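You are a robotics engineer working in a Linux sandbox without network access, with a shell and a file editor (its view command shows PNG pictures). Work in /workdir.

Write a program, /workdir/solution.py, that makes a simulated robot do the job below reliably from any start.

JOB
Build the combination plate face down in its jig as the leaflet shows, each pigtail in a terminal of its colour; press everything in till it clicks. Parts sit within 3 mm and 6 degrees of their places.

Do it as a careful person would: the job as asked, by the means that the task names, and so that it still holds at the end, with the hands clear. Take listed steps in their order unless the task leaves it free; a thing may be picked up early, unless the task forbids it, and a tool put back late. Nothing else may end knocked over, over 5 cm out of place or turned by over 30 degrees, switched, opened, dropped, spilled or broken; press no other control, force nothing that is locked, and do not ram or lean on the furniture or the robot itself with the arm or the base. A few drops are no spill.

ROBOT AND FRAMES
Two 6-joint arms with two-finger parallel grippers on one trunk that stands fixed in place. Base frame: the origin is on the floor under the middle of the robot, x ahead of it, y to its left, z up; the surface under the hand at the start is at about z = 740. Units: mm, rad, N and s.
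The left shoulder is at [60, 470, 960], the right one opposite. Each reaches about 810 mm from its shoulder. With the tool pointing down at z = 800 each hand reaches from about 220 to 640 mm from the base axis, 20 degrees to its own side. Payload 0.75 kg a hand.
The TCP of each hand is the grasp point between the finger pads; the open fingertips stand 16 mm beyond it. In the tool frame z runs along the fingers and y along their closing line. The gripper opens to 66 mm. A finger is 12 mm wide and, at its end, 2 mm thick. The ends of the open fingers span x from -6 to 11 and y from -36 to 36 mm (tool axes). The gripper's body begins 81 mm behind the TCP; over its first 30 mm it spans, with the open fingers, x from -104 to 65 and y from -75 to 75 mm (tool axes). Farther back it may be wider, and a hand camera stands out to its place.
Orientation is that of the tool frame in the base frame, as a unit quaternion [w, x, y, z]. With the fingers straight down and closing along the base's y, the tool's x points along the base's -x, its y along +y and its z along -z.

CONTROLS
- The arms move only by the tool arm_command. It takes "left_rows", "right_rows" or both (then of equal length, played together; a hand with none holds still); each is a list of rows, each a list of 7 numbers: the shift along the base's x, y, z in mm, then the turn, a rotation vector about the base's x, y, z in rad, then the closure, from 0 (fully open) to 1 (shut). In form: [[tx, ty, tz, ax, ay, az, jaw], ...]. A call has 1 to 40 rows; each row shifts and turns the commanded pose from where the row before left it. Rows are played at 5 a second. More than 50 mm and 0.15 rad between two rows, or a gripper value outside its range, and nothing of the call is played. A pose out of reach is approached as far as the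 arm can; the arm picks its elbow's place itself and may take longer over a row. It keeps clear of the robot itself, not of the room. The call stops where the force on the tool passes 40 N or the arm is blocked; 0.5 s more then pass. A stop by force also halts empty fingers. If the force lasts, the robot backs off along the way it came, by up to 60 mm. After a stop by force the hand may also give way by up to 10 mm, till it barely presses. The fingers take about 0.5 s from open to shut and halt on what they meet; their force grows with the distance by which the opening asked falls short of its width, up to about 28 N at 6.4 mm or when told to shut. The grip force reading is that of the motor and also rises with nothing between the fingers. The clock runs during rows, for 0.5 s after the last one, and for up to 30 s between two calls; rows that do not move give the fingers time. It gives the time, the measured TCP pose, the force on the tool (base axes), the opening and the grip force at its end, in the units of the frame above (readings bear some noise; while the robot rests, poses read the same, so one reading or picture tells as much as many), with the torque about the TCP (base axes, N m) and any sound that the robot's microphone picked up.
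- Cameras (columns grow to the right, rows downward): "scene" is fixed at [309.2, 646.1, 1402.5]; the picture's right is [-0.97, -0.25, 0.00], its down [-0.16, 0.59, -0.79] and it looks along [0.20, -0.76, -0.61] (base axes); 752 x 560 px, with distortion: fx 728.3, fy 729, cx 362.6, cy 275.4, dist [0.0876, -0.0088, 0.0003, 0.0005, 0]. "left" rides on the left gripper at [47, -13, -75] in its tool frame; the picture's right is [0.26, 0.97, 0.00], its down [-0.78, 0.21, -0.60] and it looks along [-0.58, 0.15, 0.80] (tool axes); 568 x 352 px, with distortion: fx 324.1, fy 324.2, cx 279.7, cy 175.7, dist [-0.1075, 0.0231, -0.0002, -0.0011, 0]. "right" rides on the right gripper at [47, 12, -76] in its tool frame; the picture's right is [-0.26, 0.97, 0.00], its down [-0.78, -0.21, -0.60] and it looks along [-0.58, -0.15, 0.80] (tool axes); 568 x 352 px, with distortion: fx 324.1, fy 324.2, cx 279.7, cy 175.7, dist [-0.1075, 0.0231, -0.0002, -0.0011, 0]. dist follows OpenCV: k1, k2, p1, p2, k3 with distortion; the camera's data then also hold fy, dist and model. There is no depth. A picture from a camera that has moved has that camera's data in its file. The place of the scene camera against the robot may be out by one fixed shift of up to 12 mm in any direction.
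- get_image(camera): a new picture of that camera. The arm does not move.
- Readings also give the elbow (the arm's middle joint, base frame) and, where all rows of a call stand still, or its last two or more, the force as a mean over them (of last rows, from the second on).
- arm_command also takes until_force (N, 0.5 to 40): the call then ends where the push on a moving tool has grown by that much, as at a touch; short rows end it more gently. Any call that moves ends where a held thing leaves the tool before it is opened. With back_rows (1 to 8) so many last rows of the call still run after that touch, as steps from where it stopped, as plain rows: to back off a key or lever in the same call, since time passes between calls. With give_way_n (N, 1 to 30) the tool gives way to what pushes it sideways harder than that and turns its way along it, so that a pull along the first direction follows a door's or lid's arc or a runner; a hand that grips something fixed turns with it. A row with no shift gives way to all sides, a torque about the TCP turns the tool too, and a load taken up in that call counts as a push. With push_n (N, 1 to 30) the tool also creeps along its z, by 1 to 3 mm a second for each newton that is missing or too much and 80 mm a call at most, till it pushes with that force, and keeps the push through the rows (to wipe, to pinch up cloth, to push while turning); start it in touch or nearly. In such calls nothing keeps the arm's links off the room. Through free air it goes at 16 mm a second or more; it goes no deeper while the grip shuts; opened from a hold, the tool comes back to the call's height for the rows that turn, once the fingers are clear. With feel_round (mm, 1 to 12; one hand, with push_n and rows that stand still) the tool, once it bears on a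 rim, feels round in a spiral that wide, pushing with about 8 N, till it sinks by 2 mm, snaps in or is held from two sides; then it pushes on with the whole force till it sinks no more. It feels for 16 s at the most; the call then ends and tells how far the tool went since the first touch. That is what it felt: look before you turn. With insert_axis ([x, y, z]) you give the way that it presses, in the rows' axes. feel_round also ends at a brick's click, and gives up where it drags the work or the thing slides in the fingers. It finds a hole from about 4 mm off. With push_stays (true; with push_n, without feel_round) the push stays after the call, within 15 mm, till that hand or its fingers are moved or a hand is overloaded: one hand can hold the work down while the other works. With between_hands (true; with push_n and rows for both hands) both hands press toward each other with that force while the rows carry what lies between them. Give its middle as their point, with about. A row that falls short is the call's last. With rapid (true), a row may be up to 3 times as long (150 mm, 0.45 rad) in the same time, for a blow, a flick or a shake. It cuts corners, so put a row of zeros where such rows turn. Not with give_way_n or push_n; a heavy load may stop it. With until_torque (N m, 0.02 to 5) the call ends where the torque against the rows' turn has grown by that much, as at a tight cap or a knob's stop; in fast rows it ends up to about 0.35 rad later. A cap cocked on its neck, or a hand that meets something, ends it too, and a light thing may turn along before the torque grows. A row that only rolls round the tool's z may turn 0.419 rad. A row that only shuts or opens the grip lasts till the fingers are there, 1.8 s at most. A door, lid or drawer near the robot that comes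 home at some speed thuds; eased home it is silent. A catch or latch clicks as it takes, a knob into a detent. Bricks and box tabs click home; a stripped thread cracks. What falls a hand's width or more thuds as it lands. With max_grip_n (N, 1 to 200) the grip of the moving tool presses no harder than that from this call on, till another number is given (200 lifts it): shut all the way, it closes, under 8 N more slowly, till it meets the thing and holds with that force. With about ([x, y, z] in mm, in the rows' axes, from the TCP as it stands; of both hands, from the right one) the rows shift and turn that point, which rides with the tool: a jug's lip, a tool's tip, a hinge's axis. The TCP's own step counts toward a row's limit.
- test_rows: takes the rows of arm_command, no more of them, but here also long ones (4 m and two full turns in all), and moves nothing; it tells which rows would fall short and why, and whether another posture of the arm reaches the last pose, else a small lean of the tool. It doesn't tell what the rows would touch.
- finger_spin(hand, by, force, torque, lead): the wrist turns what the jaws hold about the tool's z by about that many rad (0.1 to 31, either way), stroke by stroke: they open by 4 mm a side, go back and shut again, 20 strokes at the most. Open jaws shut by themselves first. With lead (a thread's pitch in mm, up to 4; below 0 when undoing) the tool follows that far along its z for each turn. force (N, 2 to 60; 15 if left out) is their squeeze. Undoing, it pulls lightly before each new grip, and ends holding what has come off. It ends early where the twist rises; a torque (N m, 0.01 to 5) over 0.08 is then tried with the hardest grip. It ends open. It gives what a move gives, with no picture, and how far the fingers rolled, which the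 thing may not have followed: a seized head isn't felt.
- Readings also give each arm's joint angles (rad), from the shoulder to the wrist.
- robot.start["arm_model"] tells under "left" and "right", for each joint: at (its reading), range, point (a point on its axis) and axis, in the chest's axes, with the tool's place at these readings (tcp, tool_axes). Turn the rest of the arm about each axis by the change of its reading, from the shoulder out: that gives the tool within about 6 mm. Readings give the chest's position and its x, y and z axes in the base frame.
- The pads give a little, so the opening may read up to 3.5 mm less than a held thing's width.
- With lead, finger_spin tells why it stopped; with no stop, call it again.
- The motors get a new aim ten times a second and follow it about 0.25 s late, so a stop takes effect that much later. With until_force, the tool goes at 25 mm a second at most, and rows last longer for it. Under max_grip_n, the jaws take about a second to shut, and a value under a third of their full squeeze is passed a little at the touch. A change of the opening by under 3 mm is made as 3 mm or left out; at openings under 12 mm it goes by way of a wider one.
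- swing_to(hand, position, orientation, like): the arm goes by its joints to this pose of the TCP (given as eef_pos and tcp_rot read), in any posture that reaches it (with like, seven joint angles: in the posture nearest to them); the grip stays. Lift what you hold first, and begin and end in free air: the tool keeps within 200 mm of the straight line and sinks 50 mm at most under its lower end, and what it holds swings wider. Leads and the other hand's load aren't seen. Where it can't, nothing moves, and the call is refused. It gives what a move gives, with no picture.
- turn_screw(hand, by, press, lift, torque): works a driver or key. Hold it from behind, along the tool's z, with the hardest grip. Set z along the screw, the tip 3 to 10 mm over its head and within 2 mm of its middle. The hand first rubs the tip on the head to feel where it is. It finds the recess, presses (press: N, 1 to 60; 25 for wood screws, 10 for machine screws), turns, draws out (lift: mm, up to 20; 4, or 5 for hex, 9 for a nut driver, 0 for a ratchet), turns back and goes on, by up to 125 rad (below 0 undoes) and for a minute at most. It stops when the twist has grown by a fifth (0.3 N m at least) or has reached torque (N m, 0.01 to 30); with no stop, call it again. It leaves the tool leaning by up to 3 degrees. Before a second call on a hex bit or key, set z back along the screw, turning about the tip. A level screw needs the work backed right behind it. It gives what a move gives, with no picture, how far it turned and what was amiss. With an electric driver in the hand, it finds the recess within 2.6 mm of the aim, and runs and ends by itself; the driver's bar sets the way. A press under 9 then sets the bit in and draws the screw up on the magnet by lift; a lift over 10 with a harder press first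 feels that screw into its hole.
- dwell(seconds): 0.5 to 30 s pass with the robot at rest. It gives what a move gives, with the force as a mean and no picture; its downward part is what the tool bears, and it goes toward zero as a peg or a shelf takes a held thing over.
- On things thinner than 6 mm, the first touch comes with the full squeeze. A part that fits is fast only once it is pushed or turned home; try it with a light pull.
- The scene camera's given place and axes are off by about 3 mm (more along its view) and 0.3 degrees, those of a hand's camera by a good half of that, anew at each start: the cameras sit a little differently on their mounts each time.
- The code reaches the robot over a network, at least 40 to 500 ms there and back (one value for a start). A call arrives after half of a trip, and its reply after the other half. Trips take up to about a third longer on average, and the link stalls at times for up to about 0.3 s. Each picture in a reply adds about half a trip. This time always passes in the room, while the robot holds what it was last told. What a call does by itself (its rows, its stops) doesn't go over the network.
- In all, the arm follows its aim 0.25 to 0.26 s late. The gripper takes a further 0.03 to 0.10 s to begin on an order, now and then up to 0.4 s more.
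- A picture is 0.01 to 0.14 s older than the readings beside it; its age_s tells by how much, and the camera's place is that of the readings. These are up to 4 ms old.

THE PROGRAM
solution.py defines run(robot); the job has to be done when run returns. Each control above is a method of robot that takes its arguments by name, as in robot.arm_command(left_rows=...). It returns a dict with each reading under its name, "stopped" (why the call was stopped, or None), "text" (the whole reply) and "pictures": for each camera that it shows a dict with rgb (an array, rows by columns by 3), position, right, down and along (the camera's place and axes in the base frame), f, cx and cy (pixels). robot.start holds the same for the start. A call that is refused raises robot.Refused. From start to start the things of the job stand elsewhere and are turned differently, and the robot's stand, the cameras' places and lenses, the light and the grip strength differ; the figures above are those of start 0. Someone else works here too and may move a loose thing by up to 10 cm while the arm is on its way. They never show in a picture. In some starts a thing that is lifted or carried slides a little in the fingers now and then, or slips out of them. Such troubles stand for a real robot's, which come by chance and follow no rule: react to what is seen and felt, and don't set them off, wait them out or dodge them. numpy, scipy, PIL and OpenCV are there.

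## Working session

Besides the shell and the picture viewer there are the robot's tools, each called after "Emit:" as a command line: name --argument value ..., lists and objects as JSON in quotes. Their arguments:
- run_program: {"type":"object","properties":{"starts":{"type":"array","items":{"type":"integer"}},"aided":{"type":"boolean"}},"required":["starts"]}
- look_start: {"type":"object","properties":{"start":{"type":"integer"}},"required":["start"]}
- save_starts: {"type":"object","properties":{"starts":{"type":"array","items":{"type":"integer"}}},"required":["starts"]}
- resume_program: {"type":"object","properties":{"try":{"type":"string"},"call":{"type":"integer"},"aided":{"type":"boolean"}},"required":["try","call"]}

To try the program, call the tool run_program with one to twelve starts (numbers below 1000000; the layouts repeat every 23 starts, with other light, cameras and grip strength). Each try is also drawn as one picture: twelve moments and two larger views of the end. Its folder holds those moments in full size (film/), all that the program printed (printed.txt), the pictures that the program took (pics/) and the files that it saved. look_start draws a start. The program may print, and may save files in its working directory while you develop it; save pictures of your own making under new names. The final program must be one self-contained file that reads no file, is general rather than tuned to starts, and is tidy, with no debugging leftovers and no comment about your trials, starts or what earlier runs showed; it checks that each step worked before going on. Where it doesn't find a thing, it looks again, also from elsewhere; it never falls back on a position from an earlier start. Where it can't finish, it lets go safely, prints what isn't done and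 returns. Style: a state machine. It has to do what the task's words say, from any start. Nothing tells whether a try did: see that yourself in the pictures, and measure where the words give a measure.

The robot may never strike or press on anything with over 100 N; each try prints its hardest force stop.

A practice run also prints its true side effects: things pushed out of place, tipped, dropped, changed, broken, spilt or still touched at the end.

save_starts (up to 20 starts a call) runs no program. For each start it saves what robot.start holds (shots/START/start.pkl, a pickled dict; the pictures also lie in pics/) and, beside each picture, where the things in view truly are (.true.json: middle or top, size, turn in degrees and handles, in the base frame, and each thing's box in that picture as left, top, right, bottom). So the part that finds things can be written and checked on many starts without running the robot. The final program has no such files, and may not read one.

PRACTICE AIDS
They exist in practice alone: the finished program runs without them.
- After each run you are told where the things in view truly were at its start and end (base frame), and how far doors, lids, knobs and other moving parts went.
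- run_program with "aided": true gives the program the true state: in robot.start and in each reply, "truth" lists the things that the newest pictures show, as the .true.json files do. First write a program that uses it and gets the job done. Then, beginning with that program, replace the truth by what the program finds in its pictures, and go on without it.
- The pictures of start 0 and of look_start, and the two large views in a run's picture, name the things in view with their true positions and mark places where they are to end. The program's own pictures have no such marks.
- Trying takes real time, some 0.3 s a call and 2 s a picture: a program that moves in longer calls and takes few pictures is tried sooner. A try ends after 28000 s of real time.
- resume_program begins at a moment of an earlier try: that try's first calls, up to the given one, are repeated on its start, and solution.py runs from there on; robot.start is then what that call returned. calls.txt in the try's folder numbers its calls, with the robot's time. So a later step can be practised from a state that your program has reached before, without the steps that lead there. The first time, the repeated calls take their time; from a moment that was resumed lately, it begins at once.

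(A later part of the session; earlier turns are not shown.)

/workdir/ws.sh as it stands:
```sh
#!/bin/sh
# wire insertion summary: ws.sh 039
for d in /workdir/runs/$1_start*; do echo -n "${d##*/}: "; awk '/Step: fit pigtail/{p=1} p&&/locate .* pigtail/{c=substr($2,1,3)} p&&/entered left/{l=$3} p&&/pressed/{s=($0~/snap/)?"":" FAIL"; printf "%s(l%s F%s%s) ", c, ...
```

```bash
cd /workdir && cat src/70_hands.py
```

```text
# ---------------------------------------------------------------------------
# Handling the parts.
# ---------------------------------------------------------------------------

# How far above its seat each kind of part first meets the seat's rim.
LEAD = {PLATE: 10.0, FRAME: 10.0, MODULE: 16.0, WIRE: 13.0}
PRESS_HEIGHT = {FRAME: 10.0, MODULE: 20.0, WIRE: 48.0}
RIM_FORCE = {FRAME: 20.0, MODULE: 20.0, WIRE: 5.0}
MOST_FORCE = 33.0
PAST_RIM = 11.5
SIDE_STEPS = (0.0, 0.5, -0.5, 1.0, -1.0)


def grip_spread(tool, T, slide=4.0, turn=9.0):
    """Information matrix of a held part's pose: the pads leave it free only in their own plane."""
    R = tool[:3, :3].T
    arm = np.cross(np.eye(3), tool[:3, 3] - T[:3, 3]).T
    widths = np.array([slide, 0.6, slide, 1.5 * DEG, turn * DEG, 1.5 * DEG])
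    A = np.block([[R, R @ arm], [np.zeros((3, 3)), R]]) / widths[:, None]
    return A.T @ A


def between_pads(held):
    """A pigtail's pose in the tool, brought into the plane of the pads."""
    axis = held[:3, 2]
    return pose(held[:3, 3] * [1, 0, 1], rot(np.cross(axis, unit(axis * [1, 0, 1]))) @ held[:3, :3])


class Hands(Bench):
    """The bench, with the skills of the hands on it."""

    def plan(self, part, goals, fitting):
        """The next carry toward one of the goals. A part that is hard to get at is first fetched nearer."""
        kind, terrain = part.kind, self.terrain(part)
        sources = either_end(part.T) if kind is WIRE else [(part.T, 0.0)]
        move = plan_move(self.arms, kind.grips, sources, goals, self.stops(part, kind.rests[:3]), terrain, fitting)
        if move:
            return move
        stops, moves = self.stops(part, sorted(kind.rests, key=lambda T: -T[2, :3] @ part.T[2, :3])[:1]), []
        for pivot, holds, most in skew_grips(kind):
            sources = [(nudged(part.T @ pose(pivot), np.r_[np.zeros(5), a * DEG]) @ inverse(pose(pivot)), abs(a) / 10)
                       for a in range(-most, most + 1, 5)]
            moves.append(plan_move(self.arms, holds, sources, stops, [], terrain, False))
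        move = min(filter(None, moves), key=lambda move: move.cost, default=None)
        if not move:
            raise Trouble(f'no hand can take the {part.name} where it has to go')
        move.final = False
        return move

    def take(self, part, move):
        """Close the fingers on a part, after a last look at it from over it."""
        arm, grip, kind = move.arm, move.grip, part.kind
        on_part = inverse(part.T) @ move.source @ grip.T
        goal = part.T @ on_part
        self.travel(arm, shifted(goal, max(LIFT, 12 - self.terrain().opening_gap(goal, grip.width, 1)) * UP))
        if arm.opening < FULL_OPENING - 3:
            arm.open_to(FULL_OPENING)
        view = arm.look()
        prior = spread(1.5, 1.5, 0.7, 0.1 if kind is WIRE else 2)
        fit = self.fit(part, [view], [part.T], prior, 3)
        keep('hover ' + part.name, view, P=fit.T)
        note('  hover %.2f n%d' % (fit.support, fit.count), twist(fit.T, part.T))
        if fit.count > 25 and fit.support < (0.15 if kind is WIRE else 0.3):
            raise Trouble(f'the {part.name} is no longer there')
        if fit.count > 25 and fit.support > (0.35 if kind is WIRE else 0.5):
            part.T = fit.T
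            goal = part.T @ on_part
        arm.open_to(grip.opening)
        shallow = kind is WIRE and grip.shallow
        goal = shifted(goal, -3.5 * shallow * UP)
        top = np.clip(apply(part.T, kind.points)[:, 2].max() - apply(goal, TIP)[2], 3, 14)
        for _ in range(3):
            miss = arm.approach(shifted(goal, (top + 4 + 4 * shallow) * UP), TIP, 0.8)
            left = arm.lower(goal, TIP)
            if kind is WIRE and not shallow:
                arm.settle(goal, TIP, 1.2, 3)
                left = -arm.miss(goal, TIP)[2]
            note('  take miss %.1f left %.1f' % (miss, left), twist(arm.tool(), goal))
            if left > -1.6 and np.linalg.norm(arm.miss(goal, TIP)[:2]) < 2.5:
                break
        if left > 1.5 or shallow:
            arm.relax()
        arm.open_to(0)
        note('    width', arm.opening, 'of', grip.width)
        if not grip.holds(arm.opening):
            arm.open_to(grip.opening)
            raise Trouble(f'the fingers missed the {part.name}')
        arm.load, arm.grip = (part, inverse(grip.T)), grip
        part.tried.clear()
        self.heard.clear()

    def fetch(self, part, goals, fitting=True):
        """Pick a part up so that it can go to one of the goals, by way of the table if need be; return that move."""
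        name = part.name
        for _ in range(5):
            move = self.plan(part, goals, fitting)
            self.take(part, move)
            part.seat = None
            move.arm.rise(LIFT, 4)
            self.check_hold(move.arm)
            if move.final:
                return move
            self.set_down(move.arm, move.target)
            self.locate(part)
            if fitting and part.name != name:
                raise Trouble(f'the {name} was lost sight of')
        raise Trouble(f'no good grip on the {part.name} was reached')

    def set_down(self, arm, place):
        part, held = arm.load
        if part.kind is WIRE and tilt_of(place) < 15 * DEG:
            self.lay(arm, place)
            return
        goal = place @ inverse(held)
        self.travel(arm, shifted(goal, LIFT * UP))
        self.check_hold(arm)
        arm.approach(shifted(goal, 8 * UP), held[:3, 3], 3)
        left = arm.lower(goal, held[:3, 3])
        note('  set down left %.1f' % left)
        self.let_go(arm)

    def handiest(self, arm, places):
        """The best of these places, pairs of a pose and a cost, for the held part as it now lies in the hand."""
        part, held = arm.load
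        grip = Grip(inverse(held), arm.grip.centre, arm.grip.width, arm.grip.opening, False, 0)
        costs = grip_costs([arm], [grip], [T for T, _ in places], self.terrain(part)).ravel() + [c for _, c in places]
        if not np.isfinite(costs).any():
            raise Trouble(f'the {part.name} lies so in the hand that it cannot be placed')
        return places[np.argmin(costs)][0]

    def put_away(self, arm):
        """Set the held part down at the handiest free place."""
        part = arm.load[0]
        part.seat = None
        self.set_down(arm, self.handiest(arm, self.stops(part, part.kind.rests[:3])))

    def put_down_here(self, arm):
        """Lower the held part onto whatever is under it, and let go."""
        part, held = arm.load
        gap = self.terrain(part).hand_gap(arm.tool(), arm.grip.opening, 0, apply(held, part.kind.points))
        if gap > 3:
            arm.go(shifted(arm.tool(), -gap * UP), 4)
        self.let_go(arm)

    def let_go(self, arm):
        part, held = arm.load
        part.T = arm.tool() @ held
        arm.relax()
        arm.open_to(arm.grip.opening)
        arm.load = None
        arm.rise(max(LIFT, apply(part.T, part.kind.points)[:, 2].max() - apply(arm.tool(), TIP)[2] + 12))

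    def host(self, part):
        """The shape and pose of the thing that a held part is about to go into."""
        shapes = {PLATE: [JIG], WIRE: [BLOCK, *NAMED_MODULES.values()]}.get(part.kind, [PLATE.shape])
        return min((thing for thing in self.things(part) if thing[0] in shapes),
                   key=lambda thing: np.linalg.norm(thing[1][:2, 3] - part.seat[:2, 3]))

    def anchor(self, view, part):
        """Take up what is left of an arm's error, by where its camera sees the host of a held part."""
        shape, T = self.host(part)
        others = [thing for thing in nearby(self.things(), T[:3, 3]) if thing[1] is not T]
        fit = search_shape([view], shape, [T], spread(1.2, 0.03, 0.5), 2.5, others)[0]
        note('    anchor %s %.2f n%d' % (view.arm.side, fit.support, fit.count), twist(fit.T, T), level=2)
        if fit.support > 0.45 and fit.count > 40:
            shift = T[:3, 3] - fit.T[:3, 3]
            view.T, view.arm.base = shifted(view.T, shift), shifted(view.arm.base, shift)

    def measure(self, arm, beside, roomy):
        """Find how the part lies in the hand, from the other hand's view and a new one of its own."""
        self.check_hold(arm)
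        (part, held), views = arm.load, [beside, arm.look()]
        beside.cover(finger(arm.opening) + HAND_BODY, arm.tool())
        for view in views:
            self.anchor(view, part)
        tool = arm.tool()
        fit = self.fit_held_wire(arm, views, roomy) if part.kind is WIRE else self.fit_held(arm, views)
        for view in views: keep('held ' + part.name, view, P=fit.T)
        note('  held %.2f n%d' % (fit.support, fit.count), twist(fit.T, tool @ held), 'dist %d' % np.linalg.norm(beside.T[:3, 3] - part.centre), 'face %.2f' % abs(unit((part.centre - beside.T[:3, 3]) * [1, 1, 0]) @ tool[:3, 1]))
        part.T, arm.load = fit.T, (part, inverse(tool) @ fit.T)
        return arm.load[1]

    def fit_held(self, arm, views):
        """The fit of a held part: as it was taken, unless the views show clearly that it has slid or swung."""
        (part, held), tool = arm.load, arm.tool()
        guesses = [tool @ pose(TIP, rot_y(a * DEG)) @ pose(-TIP) @ held for a in (0, -5, 5, -12, 12, -22, 22)]
        moved = self.fit(part, views, guesses, grip_spread(tool, guesses[0]), 7)
        same = fit_shape(views, part.shape, guesses[0], spread(1, 1), self.around(part), (3, 2.5, 2, 1.5, 1.5))
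        fit = moved if moved.support > same.support + 0.04 else same
        if fit.support < 0.35:
            raise Trouble(f'the {part.name} was not seen well in the hand')
        return fit

    def fit_held_wire(self, arm, views, roomy):
        """The fit of a held pigtail. A great change is believed only if it shows before a second background too."""
        (part, held), tool = arm.load, arm.tool()
        guess = tool @ between_pads(held)
        same = self.fit(part, views, [guess], grip_spread(tool, guess, 1.5, 2.5), 7)
        if not roomy:
            return same
        moved = self.fit(part, views, [guess], grip_spread(tool, guess, 9, 22), 7)

        def advantage(views):
            poses = arm.tool() @ inverse(tool) @ np.array([moved.T, same.T])
            note('    advantage', wire_merit(views, part.colour, poses[:, :3, 3], poses[:, :3, 2]), twist(moved.T, guess), level=2)
            return np.subtract(*wire_merit(views, part.colour, poses[:, :3, 3], poses[:, :3, 2]))

        if advantage(views) < 4:
            return same
        arm.go(shifted(tool, 15 * (UP + unit(np.cross(part.centre - views[0].T[:3, 3], UP)))), hold=2)
        again = self.other(arm).look()
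        again.cover(finger(arm.opening) + HAND_BODY, arm.tool())
        return moved if advantage([again]) > 2 else same

    def aim(self, arm, seat):
        """The tool pose that puts the held part in its seat; it may stay a little askew where the arm is at its limits."""
        part, held = arm.load
        if part.kind is WIRE:
            seat = seat @ pose(rotation=rot_z(heading((inverse(seat) @ arm.tool() @ held)[:3, 0])))
        askew = difference(arm.tool() @ held, seat)[3:]
        for degrees in range(9):
            goal = nudged(seat, np.r_[0, 0, 0, askew * min(degrees * DEG / np.linalg.norm(askew), 1)]) @ inverse(held)
            if arm.reaches(goal, 1):
                return goal
        raise Trouble(f'the {part.name} has turned too far in the hand')

    def present(self, arm, seat):
        """Bring the held part over a seat, clear of its neighbours, and the other hand's camera beside it."""
        part, held = arm.load
        watcher, lead, goal = self.other(arm), LEAD[part.kind], seat @ inverse(held)
        height = lead + (62 if part.kind is WIRE else 20)
        self.travel(arm, shifted(goal, height * UP))
        self.check_hold(arm)
        part.seat = seat
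        stations = [(arm.q, apply(part.T, [0, 0, 5])), (arm.joints(arm.within_reach(goal)), seat[:3, 3] + (lead + 5) * UP)]
        posts = self.posts(part) if part.kind is WIRE else []

        def dislike(sights):
            return 3 * crowding(sights, seat[:3, 3], posts) + 2.5 * (unit(np.cross(sights, UP)) @ goal[:3, 1]) ** 2

        def fits(tool):
            return all(sees_past(arm, q, watcher, tool, target) for q, target in stations)

        middle = seat[:3, 3] + (lead + height + 10) / 2 * UP
        beside = self.view_of(middle, 170, arms=[watcher], slope=35 * DEG, dislike=dislike, fits=fits)
        self.measure(arm, beside, roomy=True)

    def enter(self, arm, seat, short):
        """Lower the presented part into its seat, to so far short of home; return the height that is left."""
        part, held = arm.load
        above = (LEAD[part.kind] + 4) * UP
        for _ in range(3):
            arm.approach(shifted(self.aim(arm, seat), above), held[:3, 3])
            held = self.measure(arm, self.other(arm).look(), roomy=False)
            goal = self.aim(arm, seat)
            miss = arm.miss(shifted(goal, above), held[:3, 3])
            if np.linalg.norm(miss[3:]) < 1.8 * DEG and np.linalg.norm(miss[:2]) < 3 and miss[2] < 3:
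                break
        miss = arm.settle(shifted(goal, above), held[:3, 3])
        note('  enter miss %.1f' % miss, twist(arm.tool() @ held, goal @ held))
        left = arm.lower(shifted(goal, short * UP), held[:3, 3]) + short
        note('  entered left %.1f' % left, twist(arm.tool() @ held, goal @ held), arm.wrench[2])
        return left

    def back_out(self, arm, seat):
        """Lift the held part straight out of its seat."""
        part, held = arm.load
        arm.relax()
        arm.rise(max(LEAD[part.kind] + 6 - (arm.tool() @ held)[2, 3] + seat[2, 3], 4), 4)
        self.check_hold(arm)

    def lay(self, arm, seat):
        """Lay the held part loosely in a seat."""
        self.present(arm, seat)
        for tries_left in (2, 1, 0):
            if self.enter(arm, seat, 1.5) < 4.5 or not tries_left:
                break
            self.back_out(arm, seat)
        self.let_go(arm)

    def insert(self, arm, seat, forces, enough=-4.0):
        """Press the held module past the rim of its slot, trying a little to either side; return its height."""
        self.present(arm, seat)
        for side_step in SIDE_STEPS:
            aim = seat @ pose(side_step * Y_AXIS)
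            self.enter(arm, aim, 9.5)
            height = self.press(arm, aim, forces, enough)
            if self.snapped() or height < PAST_RIM:
                return height
            self.back_out(arm, aim)
        raise Trouble(f'the {arm.load[0].name} does not go into its slot')

    def snapped(self):
        return any('snap' in sound or 'click' in sound for sound in self.heard)

    def press(self, arm, seat, forces, enough=-4.0):
        """Press the held part ever harder, till it clicks, stands on a rim or is low enough; return its height."""
        part, held = arm.load
        point = apply(held, [0, 0, PRESS_HEIGHT[part.kind]])
        heights = [(arm.tool() @ held)[2, 3] - seat[2, 3]] * 2
        for force in forces:
            on_rim = force > RIM_FORCE[part.kind] and heights[-1] > max(LEAD[part.kind] - 5, heights[0] - 2)
            astray = part.kind is WIRE and np.linalg.norm((apply(arm.tool(), point) - seat[:3, 3])[:2]) > 5
            if self.snapped() or on_rim or astray or heights[-1] < enough or arm.wrench[2] > MOST_FORCE:
                break
            free = arm.press(force, point, seat[:3, 3], max(heights[-2] - heights[-1], 0))
            heights.append((arm.tool() @ held)[2, 3] - seat[2, 3])
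            note('    press', force, twist(arm.tool() @ held, seat @ pose(rotation=rot_z(heading((inverse(seat) @ arm.tool() @ held)[:3, 0]) * (part.kind is WIRE)))), arm.wrench[2], self.heard, level=2)
            if not free:
                break
        note('  pressed', force, 'Fz %.0f' % arm.wrench[2], np.round(heights[1:], 1), self.heard)
        arm.relax()
        if heights[-1] < -1:
            arm.load = (part, inverse(arm.tool()) @ shifted(arm.tool() @ held, -heights[-1] * UP))
        return heights[-1]
```

```bash
cd /workdir && cat src/80_job.py
```

```text
# ---------------------------------------------------------------------------
# The job, as a state machine. Each state does one step, checks it and names the next state.
# ---------------------------------------------------------------------------

FIRM_PRESS = (6, 10, 14, 18, 22, 26, 30, 34, 38, 42)
LIGHT_PRESS = (4, 8, 11, 13)
WIRE_PRESS = (4, 7, 10, 13, 15, 17, 19, 21)
WIRE_SIDE_STEPS = (0.0, 0.0, 2.0, -2.0, 0.0, 0.0)
TRIES = 6
MOST_STEPS = 60


def sits(part, seat, height, turn=3.0, aside=2.2):
    """Whether a part lies within so many mm above and beside its seat, and within so many degrees of it."""
    T, centre = part.T, pose(part.kind.centre)
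    if part.kind is WIRE:
        T = T @ pose(rotation=rot_z(-heading((inverse(seat) @ T)[:3, 0])))
    miss = difference(T @ centre, seat @ centre)
    note('  sits', part.name, twist(T @ centre, seat @ centre))
    return np.linalg.norm(miss[:2]) < aside and miss[2] < height and np.linalg.norm(miss[3:]) < turn * DEG


class Job(Hands):
    """The steps of the leaflet."""

    def __init__(self, robot):
        super().__init__(robot)
        self.frame_turns = [np.eye(4), HALF_TURN]

    def run(self, state='look_round'):
        """Go from state to state; a state that fails is tried again, but not for ever."""
        troubles = Counter()
        for _ in range(MOST_STEPS):
            checkpoint(self, state)
            print('Step:', state.replace('_', ' '))
            try:
                state = getattr(self, state)()
            except (Trouble, self.robot.Refused) as trouble:
                print('Trouble:', trouble)
                troubles[state, len(self.undone())] += 1
                self.recover()
            if not state or max(troubles.values(), default=0) >= TRIES:
                break
        self.withdraw()
        print('Not done: ' + ', '.join(self.undone()) if self.undone() else 'The plate is built.')

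    def undone(self):
        """The names of the parts that have not clicked in yet."""
        names = ['plate', 'frame', *SLOTS, *(f'{colour} pigtail' for colour in WIRE_TONES)]
        return [name for name in names if not (self.named(name) and self.named(name).clicked)]

    def withdraw(self):
        for arm in self.arms:
            try:
                self.park(arm)
            except (Trouble, self.robot.Refused) as trouble:
                print('Trouble:', trouble)

    def recover(self):
        """Leave a part that is in its seat there, put down one that is still held, and take the hands up."""
        for arm in self.arms:
            try:
                if arm.load:
                    self.check_hold(arm)
                    part = arm.load[0]
                    if part.seat is None or part.T[2, 3] - part.seat[2, 3] > LEAD[part.kind] - 5:
                        arm.relax()
                        arm.rise(LIFT, 4)
                        self.put_away(arm)
            except (Trouble, self.robot.Refused) as trouble:
                print('Trouble:', trouble)
            if arm.load:
                self.put_down_here(arm)
            elif arm not in self.parked:
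                arm.rise(LIFT)

    def named(self, name):
        return next((part for part in self.parts if part.name == name), None)

    def slot(self, name):
        """The seat of a module in the frame, as the frame was last seen."""
        frame = levelled(self.named('frame').T, JIG_TOP + PLATE_FLOOR)
        if frame[:3, 0] @ self.jig[:3, 0] < 0:
            frame = frame @ HALF_TURN
        return frame @ pose(SLOTS[name] * Y_AXIS)

    def terminal(self, name, colour):
        """The seat of a pigtail in a module, as the module was last seen."""
        module = levelled(self.named(name).T, JIG_TOP + PLATE_FLOOR)
        return module @ pose([TERMINALS[name][colour], 0, MODULE_HEIGHT - TERMINAL_DEPTH])

    def locate_build(self):
        """Look at the plate in the jig, and from it place all that has clicked into it."""
        plate = self.named('plate')
        before = levelled(plate.T, JIG_TOP)
        self.locate(plate)
        if not any(sits(plate, self.jig @ turn, 3.0) for turn in (np.eye(4), HALF_TURN)):
            raise Trouble('the plate has left its place in the jig')
        plate.T = plate.seat = nudged(before, 0.6 * difference(levelled(plate.T, JIG_TOP), before))
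        for part in self.parts:
            if part.clicked and part is not plate:
                part.T = part.seat = plate.T @ inverse(before) @ part.T

    def frame_seats(self, turns):
        return [levelled(self.named('plate').T, JIG_TOP + PLATE_FLOOR) @ turn for turn in turns]

    def frame_turn(self):
        """How the frame is turned in the plate."""
        return np.eye(4) if self.named('plate').T[:3, 0] @ self.named('frame').T[:3, 0] > 0 else HALF_TURN

    def set_aside(self, part):
        move = self.fetch(part, self.stops(part, part.kind.rests[:1]), False)
        self.set_down(move.arm, move.target)

    def ready_module(self, name):
        """The module of this name, just seen standing upright. Modules are stood up and read till it is found."""
        for _ in range(10):
            loose = [part for part in self.of_kind(MODULE) if not part.clicked]
            part = min(loose, key=lambda part: (part.name != name, part.name != 'module', part.T[2, 2] < 0.9,
                                                part.centre[0]))
            self.locate(part)
            if part.name == name:
                return part
            if part.name == 'module':
                self.set_aside(part)
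        raise Trouble(f'the {name} was not told from the other modules')

    def look_round(self):
        self.survey()
        return 'lay_plate'

    def lay_plate(self):
        plate, seats = self.named('plate'), [self.jig, self.jig @ HALF_TURN]
        for part in self.parts:
            if part is not plate and (np.abs(apply(inverse(self.jig) @ part.T, part.kind.points)[:, :2]) < (46, 66)).all(1).any():
                self.locate(part)
                self.set_aside(part)
        self.locate(plate)
        if not any(sits(plate, seat, 2.2) for seat in seats):
            move = self.fetch(plate, [(seat, 0.0) for seat in seats])
            self.lay(move.arm, move.target)
            self.locate(plate)
            if not sits(plate, move.target, 2.2):
                raise Trouble('the plate does not lie flat in the jig')
        return 'lay_frame'

    def lay_frame(self):
        frame, seats = self.named('frame'), self.frame_seats(self.frame_turns)
        self.locate(frame)
        if not any(sits(frame, seat, 4.5, 2.5) for seat in seats):
            move = self.fetch(frame, [(seat, 0.0) for seat in seats])
            self.lay(move.arm, move.target)
            self.locate(frame)
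            if not sits(frame, move.target, 4.5, 2.5):
                raise Trouble('the frame does not lie flat in the plate')
        return 'try_frame'

    def try_frame(self):
        """The frame looks the same both ways round, but holds the socket at one end only: feel for its catch."""
        socket, frame = self.ready_module('socket'), self.named('frame')
        self.locate(frame)
        seat = self.slot('socket')
        arm = self.fetch(socket, [(seat, 0.0)]).arm
        self.insert(arm, seat @ pose(0.2 * Y_AXIS), LIGHT_PRESS, PAST_RIM)
        frame.clicked |= self.snapped()
        self.let_go(arm)
        self.locate(socket)
        if not sits(socket, seat, 16, 12, 4):
            raise Trouble('the socket did not stay in its slot')
        return 'turn_frame' if sits(socket, seat, 3, 12, 4) else 'click_frame'

    def turn_frame(self):
        for part in self.of_kind(MODULE):
            if part.seat is not None:
                self.locate(part)
                self.set_aside(part)
        self.frame_turns = [self.frame_turn() @ HALF_TURN]
        return 'lay_frame'

    def click_frame(self):
        plate, frame = self.named('plate'), self.named('frame')
        if not frame.clicked:
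            self.locate(frame)
            places = [(frame.T, 0.0)]
            move = plan_move(self.arms, CENTRE_GRIPS, places, places, [], self.terrain(frame), True)
            if not move:
                raise Trouble('no hand can press the frame')
            self.take(frame, move)
            self.press(move.arm, frame.T, FIRM_PRESS)
            frame.clicked = self.snapped()
            self.let_go(move.arm)
            if not frame.clicked:
                raise Trouble('the frame did not click')
        frame.T = frame.seat = self.frame_seats([self.frame_turn()])[0]
        plate.clicked, plate.T = True, levelled(plate.T, JIG_TOP)
        return 'fit_module'

    def fit_module(self):
        name = next((name for name in SLOTS if not (self.named(name) and self.named(name).clicked)), None)
        if not name:
            return 'read_pigtails'
        part = self.ready_module(name)
        self.locate_build()
        seat = self.slot(name)
        if sits(part, seat, 13, 6, 3) and part.presses % 3 < 2:
            part.T = part.seat = shifted(seat, (part.T[2, 3] - seat[2, 3]) * UP)
            move = self.plan(part, [(seat, 0.0)], True)
            self.take(part, move)
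            self.press(move.arm, seat, FIRM_PRESS)
        else:
            move = self.fetch(part, [(seat, 0.0)])
            self.insert(move.arm, seat, FIRM_PRESS)
        if not self.snapped():
            self.press(move.arm, seat, FIRM_PRESS[2:])
        part.presses += 1
        self.let_go(move.arm)
        if not self.snapped():
            raise Trouble(f'the {name} did not click')
        part.clicked, part.T, part.seat = True, seat, seat
        return 'fit_module'

    def read_pigtails(self):
        found = {}
        for _ in range(3):
            if len(found) < len(WIRE_TONES):
                found = self.read_block()
        if not found:
            raise Trouble('no pigtails were seen in the block')
        spare = [part.T for part in self.of_kind(WIRE)
                 if all(np.linalg.norm(part.T[:3, 3] - T[:3, 3]) > 10 for T in found.values())]
        self.parts = [part for part in self.parts if part.kind is not WIRE]
        self.parts += [Part(f'{colour} pigtail', WIRE, found[colour] if colour in found else spare.pop())
                       for colour in WIRE_TONES]
        return 'fit_pigtail'

    def fit_pigtail(self):
        due = [(name, colour) for name in SLOTS for colour in TERMINALS[name] if not self.named(f'{colour} pigtail').clicked]
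        if not due:
            return 'check'
        name, colour = due[0]
        self.locate_build()
        part, seat = self.named(f'{colour} pigtail'), self.terminal(name, colour)
        self.locate(part)
        if part.presses and sits(part, seat, 3):
            part.clicked = True
            return 'fit_pigtail'
        arm = self.fetch(part, spun(seat)).arm
        for side_step in WIRE_SIDE_STEPS:
            self.present(arm, self.handiest(arm, spun(seat)))
            aim = shifted(seat, side_step * arm.tool()[:3, 1])
            self.enter(arm, aim, 4)
            self.press(arm, aim, WIRE_PRESS)
            if self.snapped():
                break
            self.back_out(arm, seat)
        else:
            raise Trouble(f'the {part.name} did not click')
        self.let_go(arm)
        part.clicked, part.T, part.seat, part.presses = True, seat, seat, 1
        return 'fit_pigtail'

    def check(self):
        """Look once more at the finished work; a pigtail that is missing from its terminal is fitted again."""
        self.locate_build()
        pigtails = self.of_kind(WIRE)
        views = self.views_of(np.mean([part.centre for part in pigtails], 0), 190, 4, slope=40 * DEG)
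        for part in pigtails:
            fit = fit_wire(views, part.colour, part.seat, spread(1, 1), self.around(part))
            note('  check', part.name, '%.2f n%d' % (fit.support, fit.count), twist(fit.T, part.seat))
            part.clicked = fit.support > 0.12
        return None if all(part.clicked for part in pigtails) else 'fit_pigtail'
```

```bash
cd /workdir; cat ed.py; awk 'length>120 && !/note\(|keep\(/{print FILENAME": "FNR": "length}' src/*.py
```

```text
def sub(f,a,b):
    f='src/'+f+'.py';s=open(f).read();assert s.count(a)==1,(f,a,s.count(a));open(f,'w').write(s.replace(a,b))
def cut(f,a,b,new=''):
    f='src/'+f+'.py';s=open(f).read();assert s.count(a)==1,(f,a,s.count(a));i=s.index(a);j=s.index(b,i) if b else len(s);open(f,'w').write(s[:i]+new+s[j:])
src/55_find.py: 84: 121
src/57_wire.py: 54: 121
src/60_bench.py: 246: 122
src/60_bench.py: 304: 121
src/60_bench.py: 307: 123
src/60_bench.py: 331: 123
src/70_hands.py: 218: 123
src/70_hands.py: 237: 123
src/80_job.py: 137: 130
src/80_job.py: 239: 125
```

```bash
cd /workdir && ./ws.sh 050 | cut -c1-220; grep -c TRUTH runs/050*/out.txt | tr '\n' ' '; grep -h -E "check" runs/050*/out.txt | grep -v Step | awk '{print $2, $4}' | sort | awk '{if(!($1 in m)||$2<m[$1])m[$1]=$2} END{for(k in m)printf "%s %s; ",k,m[k]}'; echo; grep -B6 -A4 -E "\([0-9]+ [a-z_]+: [^ /]" runs/050_start37/out.txt | cut -c1-200 | head -40
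```

```text
050_start36: blu(l2.7 F13) gre(l10.8 F7 FAIL) gre(l1.9 F13) red(l4.3 F15) bla(l3.0 F13) bro(l2.2 F10) yel(l4.0 F13) whi(l3.3 F13) 
050_start37: blu(l4.2 F10) gre(l4.5 F10) red(l4.6 F10) bla(l4.7 F10) bro(l1.5 F13) yel(l2.3 F13) whi(l3.1 F10) 
050_start38: blu(l2.3 F13) gre(l11.5 F4 FAIL) gre(l3.6 F13) red(l4.2 F10) bla(l2.3 F10) bro(l2.4 F10) yel(l2.1 F13) whi(l2.7 F15) 
050_start39: blu(l4.6 F15) gre(l4.6 F10) red(l3.9 F13) bla(l4.1 F13) bro(l2.4 F13) yel(l3.5 F15) whi(l2.0 F13) 
050_start40: blu(l13.7 F7 FAIL) blu(l4.5 F13) gre(l3.2 F10) red(l2.7 F15) bla(l1.4 F10) bro(l3.2 F15) yel(l2.3 F10) whi(l4.0 F13) 
050_start41: blu(l4.0 F13) gre(l3.7 F10) red(l2.5 F13) bla(l4.1 F15) bro(l9.0 F10) yel(l4.6 F15) whi(l4.3 F13) 
050_start42: blu(l9.9 F10) gre(l12.6 F7 FAIL) gre(l3.9 F13) red(l2.9 F10) bla(l2.6 F10) bro(l3.8 F10) yel(l3.1 F15) whi(l3.1 F10) 
050_start43: blu(l3.8 F13) gre(l3.9 F13) red(l4.3 F15) bla(l4.0 F13) bro(l2.8 F13) yel(l1.9 F15) whi(l4.4 F13) 
050_start44: blu(l3.6 F10) gre(l3.1 F13) red(l2.4 F15) bla(l3.2 F13) bro(l2.7 F13) yel(l4.3 F10) whi(l2.5 F13) 
050_start45: blu(l1.2 F13) gre(l4.0 F13) red(l3.5 F15) bla(l3.4 F13) bro(l4.0 F10) yel(l2.6 F10) whi(l2.2 F13) 
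runs/050_start36/out.txt:2 runs/050_start37/out.txt:1 runs/050_start38/out.txt:3 runs/050_start39/out.txt:1 runs/050_start40/out.txt:1 runs/050_start41/out.txt:0 runs/050_start42/out.txt:1 runs/050_start43/out.txt:5 runs/050_start44/out.txt:1 runs/050_start45/out.txt:6 brown 0.40; red 0.60; yellow 0.39; white 0.47; black 0.45; green 0.47; blue 0.55; 
  locate plate 0.86 n912 [495.1 -81.4 762.7] moved [0.5 0.2 0.9 | -0.1 -0.3 -0.0]
  sits plate [0.6 -0.1 0.9 | -0.1 -0.3 -0.1]
  sits bell push [-194.0 2.6 -19.2 | -0.0 -0.0 59.9]
  move right cost 0.1 width 40 own 0.0 lean [0, 0] True [ 495. -105.  760.]
  hover 0.71 n323 [0.1 -0.1 -0.0 | 0.3 -0.2 0.0]
  take miss 0.5 left -0.7 [-0.5 -0.0 -0.7 | -0.3 0.2 0.2]
      (742 arm_command: stopped in row 1 (right hand): the force on the tool passed its limit  / None) [0.4, -0.4, 0.9] [0.997, 0.59, 0.0, 1.717, 0.0, 0.862, -1.587]
    width 47.3 of 40
[743] Trouble: the fingers missed the bell push
[744] Step: fit module
  locate bell push 0.78 n641 [ 302.2 -101.6  757. ] moved [1.2 1.1 -0.2 | -0.3 0.2 0.7]
```

```bash
cd /workdir && grep -h TRUTH runs/050*/out.txt | cut -c1-140; grep -A12 "^\[743\]" runs/050_start37/out.txt | cut -c1-150; grep -B12 "sits bell push \[-194" runs/050_start37/out.txt | cut -c1-150 | head -14; grep -E "truth (7[2-5][0-9]) " runs/050_start37/all.txt | cut -c1-140; ls runs/050_start37 | grep -v ^ck
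```

```text
      TRUTH 511 white socket module [2, 0, -4] t1
      TRUTH 636 grey bell push module [0, -3, 0] t90
      TRUTH 771 grey bell push module [2, 3, -1] t0
      TRUTH 276 cream switch module [14, 76, 0] t90
      TRUTH 369 white socket module [7, -2, 1] t90
      TRUTH 848 grey bell push module [2, 4, -1] t0
      TRUTH 597 white socket module [-3, -1, 0] t4
      TRUTH 563 white socket module [-1, 1, -3] t1
      TRUTH 766 white socket module [0, -1, -3] t1
      TRUTH 100 white face plate [-2, 0, 0] t7
      TRUTH 541 white socket module [0, -1, 1] t5
      TRUTH 604 white socket module [2, 0, -3] t0
      TRUTH 734 grey bell push module [-3, 0, 0] t1
      TRUTH 1112 black pigtail [2, 1, -1] t0
      TRUTH 638 white socket module [-2, -1, -3] t2
      TRUTH 95 white face plate [-1, 1, 3] t12
      TRUTH 96 white face plate [0, 0, -3] t0
      TRUTH 100 white face plate [-1, 0, 3] t11
      TRUTH 101 white face plate [0, 0, -3] t0
      TRUTH 743 grey bell push module [1, 3, -2] t0
      TRUTH 1230 red pigtail [3, 2, 1] t0
[743] Trouble: the fingers missed the bell push
[744] Step: fit module
  locate bell push 0.78 n641 [ 302.2 -101.6  757. ] moved [1.2 1.1 -0.2 | -0.3 0.2 0.7]
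  rings bell push 0.04, next switch 0.79
  locate plate 0.91 n787 [494.8 -81.4 763. ] moved [-0.1 0.1 1.2 | -0.1 0.2 -0.0]
  sits plate [0.3 -0.1 1.2 | -0.1 0.2 -0.1]
  sits bell push [-192.6 3.5 -19.5 | 0.0 -0.0 60.6]
  move right cost 0.1 width 40 own 0.0 lean [0, 0] True [ 495. -105.  760.]
  hover 0.72 n324 [-0.4 -0.3 0.3 | 0.1 0.0 -0.0]
  take miss 0.7 left 0.5 [-0.0 0.8 0.5 | -0.1 -0.2 0.1]
      TRUTH 771 grey bell push module [2, 3, -1] t0
    width 39.4 of 40
  held 0.69 n379 [-0.1 -0.7 -0.6 | -0.4 0.1 -0.3] dist 267 face 0.72
    width 39.4 of 40
  held 0.69 n388 [-0.2 -0.6 0.0 | 0.4 0.5 -0.1] dist 212 face 0.84
  held 0.64 n343 [0.0 -0.2 -0.1 | -0.1 0.1 -0.2] dist 217 face 0.84
  enter miss 0.1 [0.1 -0.0 21.4 | -0.2 0.3 -0.3]
  entered left 10.1 [-0.2 0.8 10.1 | -0.5 0.3 -0.2] 5.2
      (709 arm_command:  / snap)
  pressed 22 Fz 19 [10.1  5.   3.4  2.3 -1.5] ['snap']
[713] Step: fit module
  locate bell push 0.74 n652 [ 300.9 -102.6  757.3] moved [-0.2 0.3 0.0 | -0.0 -0.0 -0.2]
  rings bell push 0.04, next switch 0.76
  locate plate 0.86 n912 [495.1 -81.4 762.7] moved [0.5 0.2 0.9 | -0.1 -0.3 -0.0]
  sits plate [0.6 -0.1 0.9 | -0.1 -0.3 -0.1]
  sits bell push [-194.0 2.6 -19.2 | -0.0 -0.0 59.9]
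all.txt
calls.txt
film
film.png
log.pkl
out.txt
pics
printed.txt
solution.py
```

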